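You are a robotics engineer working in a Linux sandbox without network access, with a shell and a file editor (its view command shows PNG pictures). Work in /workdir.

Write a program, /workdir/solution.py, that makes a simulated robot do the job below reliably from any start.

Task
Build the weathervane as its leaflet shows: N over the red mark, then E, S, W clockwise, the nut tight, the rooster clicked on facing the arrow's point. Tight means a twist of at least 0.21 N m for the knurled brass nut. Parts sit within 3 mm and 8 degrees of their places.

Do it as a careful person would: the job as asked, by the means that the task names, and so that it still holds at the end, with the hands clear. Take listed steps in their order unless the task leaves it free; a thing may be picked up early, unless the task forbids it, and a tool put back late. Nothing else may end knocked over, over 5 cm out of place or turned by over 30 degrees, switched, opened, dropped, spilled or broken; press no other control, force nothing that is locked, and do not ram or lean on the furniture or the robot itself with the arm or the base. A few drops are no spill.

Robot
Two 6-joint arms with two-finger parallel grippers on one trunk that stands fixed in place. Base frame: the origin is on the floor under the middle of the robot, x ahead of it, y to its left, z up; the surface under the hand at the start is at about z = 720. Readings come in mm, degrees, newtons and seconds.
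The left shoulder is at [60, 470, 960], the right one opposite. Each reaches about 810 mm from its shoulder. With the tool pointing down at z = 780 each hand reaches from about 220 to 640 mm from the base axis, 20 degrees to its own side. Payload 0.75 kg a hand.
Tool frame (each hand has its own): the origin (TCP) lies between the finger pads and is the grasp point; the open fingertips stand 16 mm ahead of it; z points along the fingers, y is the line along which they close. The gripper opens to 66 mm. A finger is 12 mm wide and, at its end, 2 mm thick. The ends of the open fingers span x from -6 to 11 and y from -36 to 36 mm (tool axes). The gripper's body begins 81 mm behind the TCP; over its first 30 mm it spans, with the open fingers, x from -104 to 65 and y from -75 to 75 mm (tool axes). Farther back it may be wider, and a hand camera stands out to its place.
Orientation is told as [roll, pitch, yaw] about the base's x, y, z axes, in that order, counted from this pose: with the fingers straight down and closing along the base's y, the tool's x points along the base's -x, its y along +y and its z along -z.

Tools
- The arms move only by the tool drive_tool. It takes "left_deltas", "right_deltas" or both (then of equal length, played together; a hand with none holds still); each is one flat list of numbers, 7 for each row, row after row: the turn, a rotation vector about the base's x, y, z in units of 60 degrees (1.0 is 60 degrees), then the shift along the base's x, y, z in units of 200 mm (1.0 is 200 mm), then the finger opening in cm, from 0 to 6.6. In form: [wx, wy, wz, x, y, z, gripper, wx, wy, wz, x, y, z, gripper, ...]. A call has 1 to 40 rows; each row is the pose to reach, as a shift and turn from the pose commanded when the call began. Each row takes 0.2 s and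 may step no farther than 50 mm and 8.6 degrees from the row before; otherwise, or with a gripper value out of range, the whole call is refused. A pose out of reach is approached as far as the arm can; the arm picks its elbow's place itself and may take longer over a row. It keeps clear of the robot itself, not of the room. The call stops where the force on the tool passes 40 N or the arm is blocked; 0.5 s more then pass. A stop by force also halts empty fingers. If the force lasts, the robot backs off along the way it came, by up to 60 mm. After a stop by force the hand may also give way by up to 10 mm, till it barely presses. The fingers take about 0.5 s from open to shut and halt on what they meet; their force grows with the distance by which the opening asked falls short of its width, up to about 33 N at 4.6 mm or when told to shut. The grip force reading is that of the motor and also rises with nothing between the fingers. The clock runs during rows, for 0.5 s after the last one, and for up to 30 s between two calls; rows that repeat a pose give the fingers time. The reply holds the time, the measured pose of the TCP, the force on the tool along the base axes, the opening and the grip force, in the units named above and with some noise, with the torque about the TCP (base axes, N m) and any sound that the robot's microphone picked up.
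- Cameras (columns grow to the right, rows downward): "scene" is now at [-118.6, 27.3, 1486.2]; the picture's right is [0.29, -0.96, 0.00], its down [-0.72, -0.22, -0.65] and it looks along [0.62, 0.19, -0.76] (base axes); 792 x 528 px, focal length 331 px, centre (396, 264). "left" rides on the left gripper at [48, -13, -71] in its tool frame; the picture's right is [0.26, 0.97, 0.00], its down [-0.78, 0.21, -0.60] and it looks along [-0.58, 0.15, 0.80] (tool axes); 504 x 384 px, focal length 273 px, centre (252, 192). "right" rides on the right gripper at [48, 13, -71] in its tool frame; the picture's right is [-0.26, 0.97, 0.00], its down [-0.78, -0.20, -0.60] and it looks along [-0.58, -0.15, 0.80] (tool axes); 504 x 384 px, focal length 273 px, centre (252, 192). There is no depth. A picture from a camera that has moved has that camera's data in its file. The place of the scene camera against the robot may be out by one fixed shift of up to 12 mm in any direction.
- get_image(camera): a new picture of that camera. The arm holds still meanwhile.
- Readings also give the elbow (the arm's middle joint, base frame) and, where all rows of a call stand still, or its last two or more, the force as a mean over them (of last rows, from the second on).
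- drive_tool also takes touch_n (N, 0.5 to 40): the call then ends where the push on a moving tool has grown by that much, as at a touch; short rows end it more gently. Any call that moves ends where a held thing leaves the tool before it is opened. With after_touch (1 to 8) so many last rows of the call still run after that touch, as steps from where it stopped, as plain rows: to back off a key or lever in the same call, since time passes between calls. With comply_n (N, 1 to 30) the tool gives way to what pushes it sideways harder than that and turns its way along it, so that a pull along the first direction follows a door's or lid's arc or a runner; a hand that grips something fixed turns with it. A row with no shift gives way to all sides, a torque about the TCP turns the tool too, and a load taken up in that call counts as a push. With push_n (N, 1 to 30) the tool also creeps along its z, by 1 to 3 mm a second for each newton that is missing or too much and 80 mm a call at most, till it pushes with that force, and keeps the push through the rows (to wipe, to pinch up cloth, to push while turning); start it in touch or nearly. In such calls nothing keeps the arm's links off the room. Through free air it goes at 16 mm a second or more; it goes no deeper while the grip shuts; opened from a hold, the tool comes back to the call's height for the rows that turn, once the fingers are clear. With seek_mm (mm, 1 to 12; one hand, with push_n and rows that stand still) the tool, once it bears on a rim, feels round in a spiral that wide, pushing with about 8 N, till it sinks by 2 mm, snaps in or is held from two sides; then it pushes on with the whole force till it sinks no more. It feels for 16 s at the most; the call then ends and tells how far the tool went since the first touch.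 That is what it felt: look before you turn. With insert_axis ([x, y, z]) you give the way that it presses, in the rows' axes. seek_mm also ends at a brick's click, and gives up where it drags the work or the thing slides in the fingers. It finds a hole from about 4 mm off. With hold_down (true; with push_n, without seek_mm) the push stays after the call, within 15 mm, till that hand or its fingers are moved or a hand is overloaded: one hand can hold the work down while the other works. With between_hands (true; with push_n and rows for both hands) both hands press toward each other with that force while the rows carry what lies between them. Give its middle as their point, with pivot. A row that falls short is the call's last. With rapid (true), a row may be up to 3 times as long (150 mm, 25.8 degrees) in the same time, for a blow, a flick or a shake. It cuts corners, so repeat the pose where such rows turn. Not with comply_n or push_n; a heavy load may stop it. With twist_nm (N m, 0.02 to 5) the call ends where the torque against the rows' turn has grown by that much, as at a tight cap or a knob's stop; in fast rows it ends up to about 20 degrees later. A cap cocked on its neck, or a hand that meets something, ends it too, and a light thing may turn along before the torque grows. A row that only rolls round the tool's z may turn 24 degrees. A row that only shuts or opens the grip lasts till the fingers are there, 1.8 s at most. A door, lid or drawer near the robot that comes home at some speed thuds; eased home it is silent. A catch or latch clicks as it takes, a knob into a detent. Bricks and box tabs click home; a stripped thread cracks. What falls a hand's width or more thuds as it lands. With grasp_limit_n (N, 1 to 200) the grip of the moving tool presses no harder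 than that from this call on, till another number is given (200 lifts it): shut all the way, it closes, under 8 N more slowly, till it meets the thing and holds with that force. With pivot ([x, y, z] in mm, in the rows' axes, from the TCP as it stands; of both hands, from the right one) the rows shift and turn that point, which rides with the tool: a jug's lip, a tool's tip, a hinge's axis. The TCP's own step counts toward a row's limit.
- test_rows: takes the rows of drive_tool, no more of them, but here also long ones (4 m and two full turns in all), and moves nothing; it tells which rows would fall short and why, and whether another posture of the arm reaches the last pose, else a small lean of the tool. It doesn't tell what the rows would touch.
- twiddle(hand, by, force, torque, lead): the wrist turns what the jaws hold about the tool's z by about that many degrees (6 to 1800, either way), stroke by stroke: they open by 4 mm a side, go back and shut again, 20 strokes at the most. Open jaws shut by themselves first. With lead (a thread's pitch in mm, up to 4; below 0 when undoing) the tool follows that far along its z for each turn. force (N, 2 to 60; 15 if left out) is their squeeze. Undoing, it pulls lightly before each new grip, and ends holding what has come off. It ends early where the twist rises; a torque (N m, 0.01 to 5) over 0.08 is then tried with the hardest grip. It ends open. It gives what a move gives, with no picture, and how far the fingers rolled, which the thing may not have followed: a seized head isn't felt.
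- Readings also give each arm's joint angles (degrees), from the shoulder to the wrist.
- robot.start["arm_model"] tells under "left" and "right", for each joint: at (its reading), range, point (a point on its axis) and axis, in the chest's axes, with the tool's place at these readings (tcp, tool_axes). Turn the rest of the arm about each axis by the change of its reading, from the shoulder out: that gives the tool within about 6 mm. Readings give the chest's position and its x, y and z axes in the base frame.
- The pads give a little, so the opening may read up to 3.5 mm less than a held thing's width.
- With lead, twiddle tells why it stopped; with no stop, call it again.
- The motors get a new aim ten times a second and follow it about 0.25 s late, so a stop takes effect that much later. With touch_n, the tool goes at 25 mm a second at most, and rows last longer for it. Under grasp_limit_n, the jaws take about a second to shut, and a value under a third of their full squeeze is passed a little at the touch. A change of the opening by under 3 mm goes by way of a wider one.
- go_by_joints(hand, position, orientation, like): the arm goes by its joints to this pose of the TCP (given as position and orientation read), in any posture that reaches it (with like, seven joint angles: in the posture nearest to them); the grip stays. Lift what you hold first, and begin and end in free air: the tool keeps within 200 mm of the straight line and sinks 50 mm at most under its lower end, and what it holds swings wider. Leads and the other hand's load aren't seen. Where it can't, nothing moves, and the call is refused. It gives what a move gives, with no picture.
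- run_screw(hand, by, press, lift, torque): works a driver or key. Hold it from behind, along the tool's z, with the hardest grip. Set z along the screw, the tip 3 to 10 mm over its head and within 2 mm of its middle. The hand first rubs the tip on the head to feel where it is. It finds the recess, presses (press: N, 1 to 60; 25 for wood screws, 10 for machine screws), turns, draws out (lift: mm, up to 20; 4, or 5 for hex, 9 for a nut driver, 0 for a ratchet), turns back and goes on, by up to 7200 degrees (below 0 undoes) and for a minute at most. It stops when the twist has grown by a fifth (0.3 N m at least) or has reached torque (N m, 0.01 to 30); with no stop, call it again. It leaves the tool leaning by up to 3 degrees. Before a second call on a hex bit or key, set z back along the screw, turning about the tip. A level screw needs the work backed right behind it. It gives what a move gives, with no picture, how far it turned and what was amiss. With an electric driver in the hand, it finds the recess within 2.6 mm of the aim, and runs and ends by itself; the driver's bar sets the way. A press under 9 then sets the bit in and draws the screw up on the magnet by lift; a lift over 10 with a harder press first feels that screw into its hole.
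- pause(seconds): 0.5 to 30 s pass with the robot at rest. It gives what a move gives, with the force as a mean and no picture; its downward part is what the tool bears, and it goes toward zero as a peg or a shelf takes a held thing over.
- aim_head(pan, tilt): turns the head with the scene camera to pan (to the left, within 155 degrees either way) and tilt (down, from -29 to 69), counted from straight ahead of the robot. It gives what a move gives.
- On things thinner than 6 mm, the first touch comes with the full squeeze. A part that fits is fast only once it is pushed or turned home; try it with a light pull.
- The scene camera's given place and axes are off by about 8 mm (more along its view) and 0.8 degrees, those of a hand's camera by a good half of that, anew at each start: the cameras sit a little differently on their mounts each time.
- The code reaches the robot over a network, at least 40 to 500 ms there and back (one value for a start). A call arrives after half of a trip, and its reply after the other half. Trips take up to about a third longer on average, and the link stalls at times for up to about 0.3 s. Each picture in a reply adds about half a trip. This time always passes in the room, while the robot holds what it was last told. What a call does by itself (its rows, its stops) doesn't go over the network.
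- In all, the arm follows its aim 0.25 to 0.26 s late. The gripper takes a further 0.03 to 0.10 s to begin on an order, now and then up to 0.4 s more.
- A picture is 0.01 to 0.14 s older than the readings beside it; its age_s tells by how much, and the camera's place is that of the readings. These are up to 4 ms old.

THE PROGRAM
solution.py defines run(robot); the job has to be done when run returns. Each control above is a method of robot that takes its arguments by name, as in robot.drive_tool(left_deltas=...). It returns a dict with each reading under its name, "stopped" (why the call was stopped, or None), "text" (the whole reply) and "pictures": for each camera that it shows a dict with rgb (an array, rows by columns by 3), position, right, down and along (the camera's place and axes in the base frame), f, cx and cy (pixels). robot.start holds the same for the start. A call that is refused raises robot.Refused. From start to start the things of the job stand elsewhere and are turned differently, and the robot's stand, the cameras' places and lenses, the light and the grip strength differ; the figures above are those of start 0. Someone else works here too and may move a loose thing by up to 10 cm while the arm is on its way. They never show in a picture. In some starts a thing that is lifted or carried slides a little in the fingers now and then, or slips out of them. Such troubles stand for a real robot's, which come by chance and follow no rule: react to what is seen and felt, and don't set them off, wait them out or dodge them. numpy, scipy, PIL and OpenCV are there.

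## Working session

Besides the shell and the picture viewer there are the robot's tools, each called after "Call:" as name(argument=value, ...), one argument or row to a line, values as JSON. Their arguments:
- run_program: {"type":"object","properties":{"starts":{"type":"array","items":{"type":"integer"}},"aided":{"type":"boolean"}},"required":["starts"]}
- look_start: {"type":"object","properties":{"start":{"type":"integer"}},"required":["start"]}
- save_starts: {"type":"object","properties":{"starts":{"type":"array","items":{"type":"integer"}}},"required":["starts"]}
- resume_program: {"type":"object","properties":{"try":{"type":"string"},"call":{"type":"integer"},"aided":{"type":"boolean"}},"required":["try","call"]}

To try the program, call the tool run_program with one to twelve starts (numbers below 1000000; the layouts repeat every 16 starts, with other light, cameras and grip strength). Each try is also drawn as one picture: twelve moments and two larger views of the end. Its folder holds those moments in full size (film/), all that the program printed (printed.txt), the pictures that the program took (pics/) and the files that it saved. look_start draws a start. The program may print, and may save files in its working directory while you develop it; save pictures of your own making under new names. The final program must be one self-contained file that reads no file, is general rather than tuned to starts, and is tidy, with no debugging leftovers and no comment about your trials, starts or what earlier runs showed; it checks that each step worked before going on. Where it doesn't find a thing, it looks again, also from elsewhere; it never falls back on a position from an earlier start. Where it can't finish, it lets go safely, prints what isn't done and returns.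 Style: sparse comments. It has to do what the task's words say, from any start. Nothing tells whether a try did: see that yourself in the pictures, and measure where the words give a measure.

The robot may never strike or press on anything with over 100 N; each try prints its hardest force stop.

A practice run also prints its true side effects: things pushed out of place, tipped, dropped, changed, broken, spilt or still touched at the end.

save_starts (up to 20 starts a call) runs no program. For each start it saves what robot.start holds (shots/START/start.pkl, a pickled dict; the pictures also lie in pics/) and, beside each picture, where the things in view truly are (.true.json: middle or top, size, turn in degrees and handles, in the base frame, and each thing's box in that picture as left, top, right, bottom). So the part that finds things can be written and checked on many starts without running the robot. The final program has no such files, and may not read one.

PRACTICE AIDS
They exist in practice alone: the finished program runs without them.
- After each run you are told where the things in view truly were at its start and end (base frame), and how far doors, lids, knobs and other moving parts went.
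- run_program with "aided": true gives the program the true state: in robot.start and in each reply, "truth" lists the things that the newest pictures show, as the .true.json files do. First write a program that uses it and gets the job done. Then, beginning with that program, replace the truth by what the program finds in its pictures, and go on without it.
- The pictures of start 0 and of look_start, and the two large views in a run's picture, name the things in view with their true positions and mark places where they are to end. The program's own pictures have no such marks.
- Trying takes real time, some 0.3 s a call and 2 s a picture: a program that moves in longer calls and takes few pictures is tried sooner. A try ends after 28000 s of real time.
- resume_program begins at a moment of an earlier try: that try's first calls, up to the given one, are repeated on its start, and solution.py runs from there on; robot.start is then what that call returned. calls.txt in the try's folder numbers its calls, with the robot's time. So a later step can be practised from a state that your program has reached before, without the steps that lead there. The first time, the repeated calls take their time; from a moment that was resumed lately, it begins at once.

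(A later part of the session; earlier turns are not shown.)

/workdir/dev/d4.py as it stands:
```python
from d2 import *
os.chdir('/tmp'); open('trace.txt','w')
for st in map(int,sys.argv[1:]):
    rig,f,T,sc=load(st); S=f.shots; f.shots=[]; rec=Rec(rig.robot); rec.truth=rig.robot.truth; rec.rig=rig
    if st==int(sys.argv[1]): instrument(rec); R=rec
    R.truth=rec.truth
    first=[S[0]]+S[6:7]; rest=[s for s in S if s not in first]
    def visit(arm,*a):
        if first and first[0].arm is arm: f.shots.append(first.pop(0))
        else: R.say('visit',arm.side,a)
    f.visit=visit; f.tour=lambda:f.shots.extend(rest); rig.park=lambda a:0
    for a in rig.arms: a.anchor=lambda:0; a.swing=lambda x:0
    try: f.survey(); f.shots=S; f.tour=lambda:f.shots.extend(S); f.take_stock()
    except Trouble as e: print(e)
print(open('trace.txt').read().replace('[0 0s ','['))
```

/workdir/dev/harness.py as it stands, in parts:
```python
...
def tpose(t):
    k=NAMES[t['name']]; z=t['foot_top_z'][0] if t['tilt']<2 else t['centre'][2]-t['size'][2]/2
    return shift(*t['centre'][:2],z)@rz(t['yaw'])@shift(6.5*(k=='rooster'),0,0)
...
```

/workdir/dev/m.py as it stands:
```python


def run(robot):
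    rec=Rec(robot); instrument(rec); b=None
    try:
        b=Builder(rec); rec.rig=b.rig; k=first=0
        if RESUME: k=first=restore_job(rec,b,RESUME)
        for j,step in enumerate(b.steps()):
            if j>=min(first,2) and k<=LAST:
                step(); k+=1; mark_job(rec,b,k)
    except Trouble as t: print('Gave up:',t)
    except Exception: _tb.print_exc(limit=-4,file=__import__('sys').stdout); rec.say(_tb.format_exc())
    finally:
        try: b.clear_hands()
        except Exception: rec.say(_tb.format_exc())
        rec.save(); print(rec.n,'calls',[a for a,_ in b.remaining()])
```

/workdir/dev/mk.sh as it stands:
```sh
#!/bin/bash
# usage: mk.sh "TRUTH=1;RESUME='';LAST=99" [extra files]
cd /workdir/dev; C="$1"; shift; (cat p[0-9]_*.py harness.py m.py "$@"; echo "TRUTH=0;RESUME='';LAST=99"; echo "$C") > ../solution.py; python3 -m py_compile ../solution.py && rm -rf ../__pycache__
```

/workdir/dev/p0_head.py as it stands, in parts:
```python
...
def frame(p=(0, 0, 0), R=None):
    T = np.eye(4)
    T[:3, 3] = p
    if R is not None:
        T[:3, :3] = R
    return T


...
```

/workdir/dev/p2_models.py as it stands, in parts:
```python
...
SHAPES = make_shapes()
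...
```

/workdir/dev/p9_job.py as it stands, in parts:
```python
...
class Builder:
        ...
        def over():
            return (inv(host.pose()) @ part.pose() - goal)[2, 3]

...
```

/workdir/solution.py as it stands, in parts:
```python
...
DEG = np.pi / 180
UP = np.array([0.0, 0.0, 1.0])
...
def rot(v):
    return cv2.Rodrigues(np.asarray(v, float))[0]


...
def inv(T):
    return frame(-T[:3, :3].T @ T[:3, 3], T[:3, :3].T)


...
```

```bash
cd /workdir/dev; cat p9_job.py
```

```text
# ---------------------------------------------------------------- the job

TIGHT, STROKE, PITCH = 0.36, 140.0, 1.0
JOLT = spread(0.7, 0.7, 1.0, 1.0)
UNDER = np.array([(0, 0, 3), (0, 0, 0), (0, 0, -5), (0, 0, -12)])


class Builder:
    def __init__(self, robot):
        self.rig = Rig(robot)
        self.parts, self.finder = self.rig.parts, Finder(self.rig)
        self.base, self.tight, self.unsure = self.parts["base"], False, False

    def host(self, name):
        return self.parts["cross" if name in LETTERS else "arrow" if name == "rooster" else "base"]

    def refit(self, arm, view, part, doubt):
        """Fits a part; if it fits much better when the doubt is added, it has shifted by that much."""
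        prior, covariance = self.rig.belief.predict(arm.camera, part)
        covers = self.rig.covers(arm.camera.pose(), part)
        near, far = (measure(view, part.shape, prior, covariance + FIT_NOISE + extra, covers) for extra in (0, doubt))
        if near and far and far.score > max(near.score + 0.07, 0.5):
            part.loosen(doubt)
        return self.rig.fit(arm.camera, view, part)

    def confirm(self, arm, part):
        """Looks at a part and its neighbours, and gives up those that don't stand where they should."""
        view, middle = self.rig.snap(arm), part.pose()[:3, 3]
        fit = self.refit(arm, view, part, spread(5, 2, 3, 6))
        gone = [part] if fit and fit.score < SURE and fit.trace.share > 0.25 else []
        for other in [self.parts[name] for name in ORDER]:
            if other is not part and not other.built and np.linalg.norm(other.pose()[:3, 3] - middle) < 150:
                fit = self.rig.fit(arm.camera, view, other, 0.55, share=0.8)
                gone += [other] if fit and fit.score < 0.22 else []
        if gone:
            raise Trouble("the %s isn't where it was" % gone[0].name)

    def take(self, part, plan):
        rig, arm = self.rig, plan.arm

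        def tool(back):
            return backed(part.pose() @ plan.grip, back)

        rig.park(rig.other(arm))
        arm.asked = plan.opening
        rig.travel(arm, arm.solve(tool(45)))
        self.confirm(arm, part)
        arm.slide(tool(14))
        arm.settle(tool(14), PAD, 1.2, 2.5, 3)
        arm.slide(tool(0), step=5)
        arm.settle(tool(0), PAD, 0.8, 0.9, 4)
        if apart(arm.tool.pose(), tool(0))[0] < 3.5:
            arm.grip(0)
        if not -5 < arm.opening - plan.width < 2.5 or arm.opening < 1:
            self.back_off(arm, plan.opening)
            part.loosen(spread(3, 1, 3, 5))
            raise Trouble("the fingers didn't get the %s" % part.name)
        part.attach(arm.tool)
        part.loosen(spread(1, 0.7, 2, 3))
        arm.held, arm.gripped, arm.plan = part, arm.opening, plan

    def back_off(self, arm, opening):
        arm.grip(opening)
        tool = arm.tool.pose()
        if not arm.slide(backed(tool, 45), step=12):
            arm.slide(raised(tool, 30), step=12)

    def let_go(self, plan, parent):
        arm, part = plan.arm, plan.arm.held
        arm.relax()
        part.attach(parent)
        arm.held = None
        part.loosen(spread(0.8, 1.5, 1.2, 3))
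        self.back_off(arm, plan.opening)

    def shove(self, part, goal):
        """Slides or turns a part without lifting it, with a new grip wherever the arm runs out of room."""
        for _ in range(4):
            scene = self.rig.scene()
            distance, angle = apart(scene[part.name], goal)
            if distance < 9 and angle < 4:
                return
            plans = (shoving(self.rig, part.name, scene, pose) for pose in blend(scene[part.name], goal, 4)[::-1])
            plan = next(filter(None, plans), None)
            if plan is None:
                raise Trouble("no grip to move the %s with" % part.name)
            arm, aim, parent = plan.arm, plan.goal, part.parent
            self.take(part, plan)
            before, ease = part.pose(), 8 if part is self.base else 0
            for _ in range(4):
                arm.slide(*(raised(pose, ease) @ inv(part.local) for pose in blend(before, aim, 6)), step=12, free=False)
                miss, turn = (plan.goal - part.pose())[:2, 3], wrap(heading(plan.goal) - heading(part.pose()))
                if np.hypot(*miss) < 5 and abs(turn) < 2:
                    break
                before, aim = aim, shift(*0.8 * miss, 0) @ aim @ rz(0.8 * turn)
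            self.let_go(plan, parent)
            if part is self.base:
                part.loosen(spread(2, 0, 0, 0))
                self.finder.stand_on_board(part)
            self.confirm(arm, part)

    def watch(self, worker, part, host, target, way):
        """Brings the other hand's camera to look across the direction that is known least."""
        pose, covariance = self.rig.belief.predict(host, part)
        doubt = (host.pose() @ pose)[:3, :2] @ np.linalg.eigh(covariance[:2, :2])[1][:, 1]
        observer = self.rig.other(worker)
        there = self.rig.face(observer, target + UNDER, (170, 220, 280, 350), lambda s: 4 * (s @ doubt) ** 2 + 3 * s[:, 2] ** 2,
                              but=[host, part], others=[None, *way])
        return [observer, worker] if there else [worker]

    def play(self, part):
        """How a held part may have slid between the pads or turned about them."""
        pads = adjoint(inv(part.local) @ shift(*PAD))
        return pads @ np.diag(np.array([4, 0.5, 5, 2 * DEG, 9 * DEG, 2 * DEG]) ** 2) @ pads.T

    def compare(self, arms, part, host):
        """Measures the part against its host from each hand: whether each showed, and the correction."""
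        best, views = {part: 0, host: 0}, [self.rig.snap(arm) for arm in arms]
        before = inv(host.pose()) @ part.pose()
        for arm, view in zip(arms, views):
            held = any(hand.held is part for hand in self.rig.arms)
            fits = [(host, self.rig.fit(arm.camera, view, host)),
                    (part, self.refit(arm, view, part, self.play(part) if held else spread(2, 5, 4, 6)))]
            if host is self.base:
                fits.append((host, self.rig.fit(arm.camera, view, host, shape=ROD)))
            for thing, fit in fits:
                best[thing] = max(best[thing], fit.score if fit else 0)
        return best[part] > SURE, best[host] > SURE, np.linalg.norm((inv(host.pose()) @ part.pose() - before)[:2, 3])

    def line_up(self, arm, watchers, host, goal):
        """Holds the part at the goal (in the host's frame), looking and correcting until both agree."""
        part = arm.held
        for k in range(5):
            part.loosen(0.1 * JOLT)
            *seen, change = self.compare(watchers, part, host)
            if k and all(seen) and change < 0.8:
                return
            part.loosen(0 if seen[0] else spread(3, 3, 5, 5))
            host.loosen(0 if seen[1] else spread(3, 0, 0, 5))
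            if all(seen):
                arm.slide(host.pose() @ raised(goal, 2) @ inv(part.local), step=5)
                arm.settle(host.pose() @ goal @ inv(part.local), part.local[:3, 3], 0.7, 4, 3)
        if not all(seen):
            raise Trouble("the %s can't be lined up" % part.name)

    def check_grip(self, plan):
        """Makes sure that the hand can bring the part to its goal the way it now holds it."""
        part = plan.arm.held
        distance, angle = apart(inv(part.local), plan.grip)
        if distance > 4 or angle > 6:
            actual = Plan(plan.arm, inv(part.local), plan.width, plan.goal)
            if Planner(self.rig, part.name, self.rig.scene(), gates(part.name)[0] + 15).end_cost(actual, False) == np.inf:
                raise Trouble("the %s has shifted too far in the fingers" % part.name)

    def thread(self, arm, host, goal, heights):
        """Lowers the held part through each gate to the goal; tells whether it got there."""
        part = arm.held

        def at(height):
            return host.pose() @ raised(goal, height) @ inv(part.local)

        def over():
            return (inv(host.pose()) @ part.pose() - goal)[2, 3]

        for gate in heights:
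            if over() > gate - 3:
                arm.slide(at(gate + 4), step=4, free=False)
                arm.settle(at(gate + 3.5), part.local[:3, 3], 0.4, 3, 3)
                arm.slide(at(gate - 7), step=2, free=False)
            if over() > gate - 3:
                arm.press(4, seek_mm=3)
            if over() > gate - 3:
                return False
        for depth in (3, 7):
            arm.slide(at(-depth), step=6 if over() > 15 else 2, free=False)
            if over() < 1.5:
                return True
        return over() < 3

    def insert(self, plan, host, heights):
        """Carries the held part over its seat, threads it on and lets go."""
        rig, arm, part = self.rig, plan.arm, plan.arm.held
        goal = inv(host.pose()) @ plan.goal

        def at(height):
            return host.pose() @ raised(goal, height) @ inv(part.local)

        rig.travel(arm, arm.solve(at(heights[0] + 20)))
        part.loosen(JOLT)
        self.compare([arm], part, host)
        way = [q for q in arm.solve([at(h) for h in np.linspace(0, heights[0], 3)]) if q[0] > LOW[0]]
        watchers = self.watch(arm, part, host, apply(plan.goal, (0, 0, heights[0])), way)
        for _ in range(3):
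            self.line_up(arm, watchers, host, raised(goal, heights[0] + 8))
            if host.name != "board":
                self.check_grip(plan)
            rig.heard = ""
            if self.thread(arm, host, goal, heights) and (part.name != "rooster" or self.click(arm)):
                self.let_go(plan, host)
                return self.compare(watchers, part, host)
            arm.slide(raised(arm.tool.pose(), (at(heights[0] + 12) - arm.tool.pose())[2, 3]), step=4)
            part.loosen(4 * JOLT)
            host.loosen(spread(1, 0.1, 0.1, 2))
        raise Trouble("the %s doesn't go on" % part.name)

    def click(self, arm):
        for force in (6, 12, 18):
            if not self.rig.heard:
                arm.press(force)
        return bool(self.rig.heard)

    def set_down(self, plan):
        arm, part = plan.arm, plan.arm.held
        self.rig.travel(arm, arm.solve(raised(plan.goal, 30) @ inv(part.local)))
        part.loosen(JOLT)
        self.compare([arm], part, self.parts["board"])
        arm.slide(raised(plan.goal, 8) @ inv(part.local), step=5)
        arm.settle(raised(plan.goal, 6) @ inv(part.local), part.local[:3, 3], 2, 3, 2)
        arm.slide(raised(plan.goal, -3) @ inv(part.local), step=2, free=False)
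        self.let_go(plan, None)
        self.confirm(arm, part)

    def lift(self, part, plan):
        """Takes a part and raises it clear of whatever it stands on or in."""
        x, y, z = (inv(self.base.pose()) @ part.pose())[:3, 3]
        self.take(part, plan)
        plan.arm.slide(raised(plan.arm.tool.pose(), max(30, ROD_TOP + 20 - z) if np.hypot(x, y) < 10 else 30), step=6)
        self.refit(plan.arm, self.rig.snap(plan.arm), part, self.play(part))

    def relay(self, name, site):
        plan = staging(self.rig, name, self.rig.scene(), site)
        if plan is None:
            raise Trouble("no way to bring the %s within reach" % name)
        self.lift(self.parts[name], plan)
        self.set_down(plan)

    def offset(self, name):
        """How far a part is from its seat: sideways and up (mm), and in its turn (degrees)."""
        scene = self.rig.scene()
        goals = alike(name, seat(name, scene))
        x, y, z = (inv(goals[0]) @ scene[name])[:3, 3]
        free = name == "arrow" or SYMMETRY.get(name) is ROUND
        return np.hypot(x, y), z, lean(scene[name]) if free else min(apart(goal, scene[name])[1] for goal in goals)

    def seated(self, name):
        aside, over, turn = self.offset(name)
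        return aside < 3 and -3.5 < over < 3 + (NUT_LOOSE - STACK["nut"]) * (name == "nut") and turn < 7

    def mount(self, name):
        part, host = self.parts[name], self.host(name)
        if not self.seated(name):
            plan = mounting(self.rig, name, self.rig.scene())
            if plan is None:
                self.relay(name, self.base.pose())
                plan = mounting(self.rig, name, self.rig.scene())
            if plan is None:
                raise Trouble("no grip brings the %s to its place" % name)
            rest = (NUT_LOOSE - STACK["nut"]) * (name == "nut")
            plan.goal = raised(plan.goal, rest)
            self.lift(part, plan)
            if not self.insert(plan, host, [gate - rest for gate in gates(name)])[0] or not self.seated(name):
                part.lose()
                raise Trouble("the %s doesn't sit right" % name)
        part.attach(host)
        part.built = True

    def mount_letter(self):
        names = [name for name in LETTERS if not self.parts[name].built]
        self.mount(easiest_letter(self.rig, names, self.rig.scene())[1])

    def tighten(self):
        """Turns the nut down in strokes of the wrist, with the tool upright over the rod."""
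        rig, base, nut = self.rig, self.base, self.parts["nut"]

        def height():
            return (inv(base.pose()) @ nut.pose())[2, 3]

        def posture(arm, over):
            q = arm.solve([over_nut(base.pose(), height() + over, turn) for turn in ROUND])
            return q[np.nan_to_num(np.abs(q[:, 5] + STROKE), nan=999).argmin()]

        arm = min(rig.arms, key=lambda arm: strain(posture(arm, 35)))
        rig.park(rig.other(arm))
        arm.asked = 42
        rig.travel(arm, posture(arm, 35))
        self.compare([arm], nut, base)
        watchers = self.watch(arm, nut, base, apply(nut.pose(), (0, 0, 7)), [posture(arm, 0)])
        arm.slide(arm.frames(posture(arm, 14))[6], step=5)
        self.compare(watchers, nut, base)
        for _ in range(14):
            arm.settle(arm.frames(posture(arm, 0))[6], (0, 0, PAD[2]), 0.5, 1, 5)
            arm.grip(0)
            if not 22.5 < arm.opening < 30:
                self.back_off(arm, 42)
                raise Trouble("the fingers didn't get the nut")
            turned = self.stroke(arm)
            arm.relax()
            arm.grip(42)
            nut.local = raised(nut.local, -min(turned / 360 * PITCH, max(0, height() - STACK["nut"] + 1)))
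            nut.loosen(spread(0.1, 0.3, 0.3, 10))
            if self.tight:
                break
            arm.swing([np.r_[arm.q[:5], -STROKE]])
        arm.slide(raised(arm.tool.pose(), 30))
        nut.loosen(spread(0.3, 2, 1, 10))
        self.compare(watchers, nut, base)
        self.tight = self.tight and height() < STACK["nut"] + 3.5
        if not self.tight:
            raise Trouble("the nut isn't tight")

    def stroke(self, arm):
        """One turn of the wrist. Where the twist rises, it goes on in small steps and reads the twist."""
        start = arm.q[5]
        if not arm.follow([np.r_[arm.q[:5], roll] for roll in np.arange(start + 7, STROKE, 7)], free=False, twist_nm=0.2):
            posture = arm.q
            for roll in np.arange(posture[5] + 4, min(posture[5] + 50, HIGH[5]), 2.5):
                arm.follow([np.r_[posture[:5], roll]], free=False, hold=3)
                self.tight = arm.reply[arm.side + "_moment"][2] > TIGHT
                if self.tight:
                    break
        return arm.q[5] - start

    def prepare(self):
        """Slides the base to where the arms can work on it, after moving what would be in the way."""
        site, relays = choose_site(self.rig, self.rig.scene())
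        for name in relays:
            self.relay(name, site)
        self.shove(self.base, site)

    def point_arrow(self):
        self.shove(self.parts["arrow"], seat("arrow", self.rig.scene()))

    def unload(self, arm):
        """Puts down whatever the hand holds; what is only being shoved is let go."""
        part = arm.held
        try:
            plan = None if part is self.base or part.built else putting_down(self.rig, arm, self.rig.scene())
            if plan and part.name in LETTERS:
                self.insert(plan, self.parts["board"], [TAB])
            elif plan:
                self.set_down(plan)
        finally:
            if arm.held:
                if not (part is self.base or part.built):
                    self.lower(arm)
                self.let_go(arm.plan, self.host(part.name) if part.built else None)

    def lower(self, arm):
        """The last resort: lowers the held part over a free spot, whichever way up it is."""
        part, scene = arm.held, self.rig.scene()
        poses, costs = free_poses("cupola" if part.shape.radius < 50 else "roof", {k: v for k, v in scene.items() if k != part.name}, scene["base"])
        corners = apply(part.pose(), part.shape.corners)
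        tools = np.repeat(arm.tool.pose()[None], len(poses), 0)
        tools[:, :3, 3] += poses[:, :3, 3] - (*corners[:, :2].mean(0), corners[:, 2].min())
        costs = costs + awkward(arm, tools)
        if costs.min(initial=np.inf) < np.inf:
            with suppress(Trouble):
                self.rig.travel(arm, arm.solve(raised(tools[costs.argmin()], 30)))
                arm.slide(tools[costs.argmin()], step=4)

    def clear_hands(self):
        for arm in self.rig.arms:
            with suppress(Trouble):
                if arm.held:
                    self.unload(arm)
            try:
                self.rig.park(arm)
            except Trouble:
                self.back_off(arm, min(OPEN, arm.opening + 10))
                with suppress(Trouble):
                    self.rig.park(arm)

    def attempt(self, step, *arguments, tries=5):
        """Does a step; after any trouble, empties the hands, looks over everything and tries again."""
        for k in range(tries):
            try:
                if self.unsure:
                    self.clear_hands()
                    self.finder.take_stock()
                    self.unsure = False
                return step(*arguments)
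            except Trouble as trouble:
                self.unsure = True
                print("Setback:", trouble)
                if k == tries - 1:
                    raise

    def review(self):
        """Looks at the finished vane from both sides, and takes back what doesn't sit right."""
        self.finder.shots = []
        for arm, (height, bearing) in product(self.rig.arms, ((250, -30), (180, 30))):
            self.finder.visit(arm, apply(self.base.pose(), (0, 0, height)), bearing, 30, 220)
        for name in ORDER[:2:-1]:
            part = self.parts[name]
            part.loosen(spread(0.7, 1, 1, 3))
            self.finder.refine(part)
            score, length = self.finder.judge(part, part.pose())
            if name not in STACK and (score < 0.4 * length / (length + 120) or not self.seated(name)):
                part.lose()
                self.unsure = True
        self.finder.shots = []

    def remaining(self):
        """The steps that are still to do, in their order."""
        steps = [("the %s isn't on" % name, partial(self.mount, name)) for name in STACK if not self.parts[name].built]
        steps += [("the nut isn't tight", self.tighten)] * (not self.tight)
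        steps += [("the %s isn't in its slot" % name, self.mount_letter) for name in LETTERS if not self.parts[name].built]
        if not self.parts["arrow"].built:
            steps += [("the arrow isn't on", partial(self.mount, "arrow"))]
        elif abs(wrap(heading(self.parts["arrow"].pose()) - heading(self.base.pose()))) > 5.5:
            steps += [("the arrow doesn't point west", self.point_arrow)]
        return steps + [("the rooster isn't on", partial(self.mount, "rooster"))] * (not self.parts["rooster"].built)

    def next_step(self):
        for _, step in self.remaining()[:1]:
            step()

    def steps(self):
        yield self.finder.survey
        yield self.prepare_if_possible
        for _ in range(3):
            for _ in range(25):
                if self.remaining():
                    yield partial(self.attempt, self.next_step)
            yield partial(self.attempt, self.review)
            if not self.remaining():
                break

    def prepare_if_possible(self):
        with suppress(Trouble):
            self.attempt(self.prepare, tries=4)
```

```bash
cd /workdir/dev; cat >> harness.py <<'EOF'
def true_pose(rec,k):
    t=rec.truth[k]; T=tpose(t)
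    if t['tilt']>=2 and k!='board':
        B=tpose(rec.truth['board']); p=(inv(B)@T)[:2,3]; over=np.abs(p)-(270,140); n=np.zeros(3); i=over.argmax(); n[i]=np.sign(p[i]); n=B[:3,:3]@n
        R=rot(np.cross(UP,n)*t['tilt']*DEG)@T[:3,:3]; T=frame(np.array(t['centre'])-R@SHAPES[k].middle,R)
    return T
EOF
export OMP_NUM_THREADS=1; time python3 d4.py 7 2>&1 | tail -70
```

```text
the small ball is nowhere to be seen
[17r]  board 12 err [ 1. -0.  1.] yaw 0 lean 0/0 (491.5 16.8 729.0 y-89.6 l0.0) base true [490.0, 10.0, 831.0] yaw -90.0 tilt 0 z [729.0, 934.0]
[18r] visit left (array([285.85, 261.06, 739.02]), -35, 60, 290)
[18r] visit left (array([285.85, 261.06, 739.02]), 35, 55, 290)
[18r] visit right (array([ 289.02, -218.93,  738.09]), 0, 80, 290)
[18r] visit right (array([ 289.02, -218.93,  738.09]), -10, 45, 290)
[24r]   cands block  12 [(76, -116, 221, 0, 0), (50, -109, 228, 0, 0), (47, 71, 179, 2, 5)]
[25r]  found block L.blo:- R.blo:71 L.blo:80 L.blo:74 L.blo:83 L.blo:77 L.blo:- R.blo:72 R.blo:- R.blo:- R.blo:79 R.blo:78 -
[25r]  stock  ['cupola', 'roof', 'large ball', 'small ball', 'nut', 'cross', 'N', 'E', 'S', 'W', 'arrow', 'rooster']
[33r]   read N:55 N:46 N:37 N:36 N:44 N:46 N:37 N:42 E:42 E:43 E:44 E:43 E:43 E:43 E:57 E:49 S:40 S:40 S:51 S:47 S:42 S:43 S:45 S:44 W:34 W:34 W:35 W:36 W:57 W:57 W:34 W:34
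[44r]   cands cross  12 [(69, -171, -51, 7, 1), (68, -171, -51, 9, 1), (35, 45, 144, 0, 3)]
[44r] visit left (array([372.72, 189.39, 735.26]), 60, 70, 210)
[44r] visit left (array([372.72, 189.39, 735.26]), -60, 70, 210)
[53r]   cands cross  12 [(69, -171, -51, 7, 1), (68, -171, -51, 9, 1), (35, 45, 144, 0, 3)]
[54r]  found cross L.cro:77 R.cro:- L.cro:70 L.cro:- L.cro:74 L.cro:- L.cro:- R.cro:- R.cro:- R.cro:- R.cro:- R.cro:57 err [-1.  0.  0.] yaw -0 lean 0/0
[59r]   cands cupola  12 [(79, -210, 86, 9, 0), (79, -210, 86, 9, 0), (45, 70, 176, 5, 2)]
[60r]  found cupola L.cup:88 R.cup:69 L.cup:- L.cup:96 L.cup:86 L.cup:- L.cup:- R.cup:- R.cup:- R.cup:- R.cup:- R.cup:68 err [-0.  1.  0.] yaw -0 lean 1/0
[65r]   cands roof  12 [(69, -229, 182, 5, 9), (47, 112, 185, -3, 4), (46, 112, 184, -2, 6)]
[65r] visit left (array([608.31, 249.08, 742.6 ]), -35, 60, 210)
[65r] visit left (array([608.31, 249.08, 742.6 ]), 35, 55, 210)
[71r]   cands roof  12 [(69, -229, 182, 5, 9), (47, 112, 185, -3, 4), (46, 112, 184, -2, 6)]
[72r]  found roof L.roo:76 R.roo:65 L.roo:- L.roo:81 L.roo:80 L.roo:78 L.roo:- R.roo:62 R.roo:- R.roo:- R.roo:71 R.roo:61 err [-0.  1. -0.] yaw 0 lean 9/8
[90r]   cands rooster  12 [(67, 165, 41, 9, 0), (38, 164, 40, 9, 0), (38, 39, 146, -2, 20)]
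[90r]  found rooster L.roo:79 R.roo:68 L.roo:77 L.roo:- L.roo:- L.roo:- L.roo:70 R.roo:- R.roo:61 R.roo:63 R.roo:- R.roo:- err [ 0. -0.  1.] yaw 0 lean 0/0
[118r]   cands arrow  12 [(66, 187, 112, 10, 1), (56, 181, 110, 14, 3), (56, 187, 116, 11, 14)]
[118r] visit right (array([ 537.21, -168.99,  746.65]), 0, 80, 210)
[118r] visit right (array([ 537.21, -168.99,  746.65]), -10, 45, 210)
[144r]   cands arrow  12 [(66, 187, 112, 10, 1), (56, 181, 110, 14, 3), (56, 187, 116, 11, 14)]
[145r]  found arrow L.arr:75 R.arr:64 L.arr:68 L.arr:- L.arr:- L.arr:- L.arr:76 R.arr:- R.arr:67 R.arr:65 R.arr:- R.arr:- err [ 1. -1.  0.] yaw -0 lean 0/0
[148r]   cands large ball  12 [(72, -97, 116, 9, 3), (35, 78, 159, 0, 13), (33, 45, 161, 0, 14)]
[148r] visit left (array([541.47, 115.33, 743.43]), 60, 70, 210)
[148r] visit left (array([541.47, 115.33, 743.43]), -60, 70, 210)
[150r]   cands large ball  12 [(72, -97, 116, 9, 3), (35, 78, 159, 0, 13), (33, 45, 161, 0, 14)]
[151r]  found large ball L.lar:- R.lar:74 L.lar:- L.lar:87 L.lar:90 L.lar:92 L.lar:- R.lar:80 R.lar:- R.lar:- R.lar:72 R.lar:81 err [0. 0. 0.] yaw 0 lean 0/0
[154r]   cands small ball  12 [(43, 294, 34, 0, 0), (40, 260, -154, 0, 4), (29, 2, 192, 0, 2)]
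[165r]   cands small ball tumbled 12 [(46, 287, 32, 9, 41), (46, 302, 33, 15, 72), (46, 285, 30, 11, 46)]
[165r] visit right (array([ 460.21, -276.88,  729.43]), -35, 60, 210)
[165r] visit right (array([ 460.21, -276.88,  729.43]), 35, 55, 210)
[167r]   cands small ball  12 [(43, 294, 34, 0, 0), (40, 260, -154, 0, 4), (29, 2, 192, 0, 2)]
[177r]   cands small ball tumbled 12 [(46, 287, 32, 9, 41), (46, 302, 33, 15, 72), (46, 285, 30, 11, 46)]
[177r] visit right (array([ 271.82, -242.29,  729.45]), 0, 80, 210)
[177r] visit right (array([ 271.82, -242.29,  729.45]), -10, 45, 210)
[179r]   cands small ball  12 [(43, 294, 34, 0, 0), (40, 260, -154, 0, 4), (29, 2, 192, 0, 2)]
[190r]   cands small ball tumbled 12 [(46, 287, 32, 9, 41), (46, 302, 33, 15, 72), (46, 285, 30, 11, 46)]
[190r] visit right (array([ 460.21, -276.88,  729.43]), 60, 70, 210)
[190r] visit right (array([ 460.21, -276.88,  729.43]), -60, 70, 210)
[193r]   cands small ball  12 [(43, 294, 34, 0, 0), (40, 260, -154, 0, 4), (29, 2, 192, 0, 2)]
[204r]   cands small ball tumbled 12 [(46, 287, 32, 9, 41), (46, 302, 33, 15, 72), (46, 285, 30, 11, 46)]
[204r] visit left (array([617.02,  15.75, 729.58]), -35, 60, 210)
[204r] visit left (array([617.02,  15.75, 729.58]), 35, 55, 210)
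[206r]   cands small ball  12 [(43, 294, 34, 0, 0), (40, 260, -154, 0, 4), (29, 2, 192, 0, 2)]
[218r]   cands small ball tumbled 12 [(46, 287, 32, 9, 41), (46, 302, 33, 15, 72), (46, 285, 30, 11, 46)]
[218r] visit right (array([648.12, -77.2 , 729.73]), 0, 80, 210)
[218r] visit right (array([648.12, -77.2 , 729.73]), -10, 45, 210)
[220r]   cands small ball  12 [(43, 294, 34, 0, 0), (40, 260, -154, 0, 4), (29, 2, 192, 0, 2)]
[232r]   cands small ball tumbled 12 [(46, 287, 32, 9, 41), (46, 302, 33, 15, 72), (46, 285, 30, 11, 46)]
[232r] visit right (array([ 460.21, -276.88,  729.43]), 60, 70, 210)
[232r] visit right (array([ 460.21, -276.88,  729.43]), -60, 70, 210)
[234r]   cands small ball  12 [(43, 294, 34, 0, 0), (40, 260, -154, 0, 4), (29, 2, 192, 0, 2)]
[246r]   cands small ball tumbled 12 [(46, 287, 32, 9, 41), (46, 302, 33, 15, 72), (46, 285, 30, 11, 46)]
[246r] visit right (array([581.85, -18.97, 735.32]), -35, 60, 210)
[246r] visit right (array([581.85, -18.97, 735.32]), 35, 55, 210)
[246r] RAISE the small ball is nowhere to be seen 

real	4m7.216s
user	4m4.151s
sys	0m0.521s
```

```bash
cd /workdir; dev/mk.sh "RESUME='';LAST=99"; grep -h -A8 '"small copper ball"' shots/7/*scene*.true.json 2>/dev/null | head -20; ls runs | tail -5
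```

```text
017_start8
018_start0
018_start2
018_start7
018_start9
```

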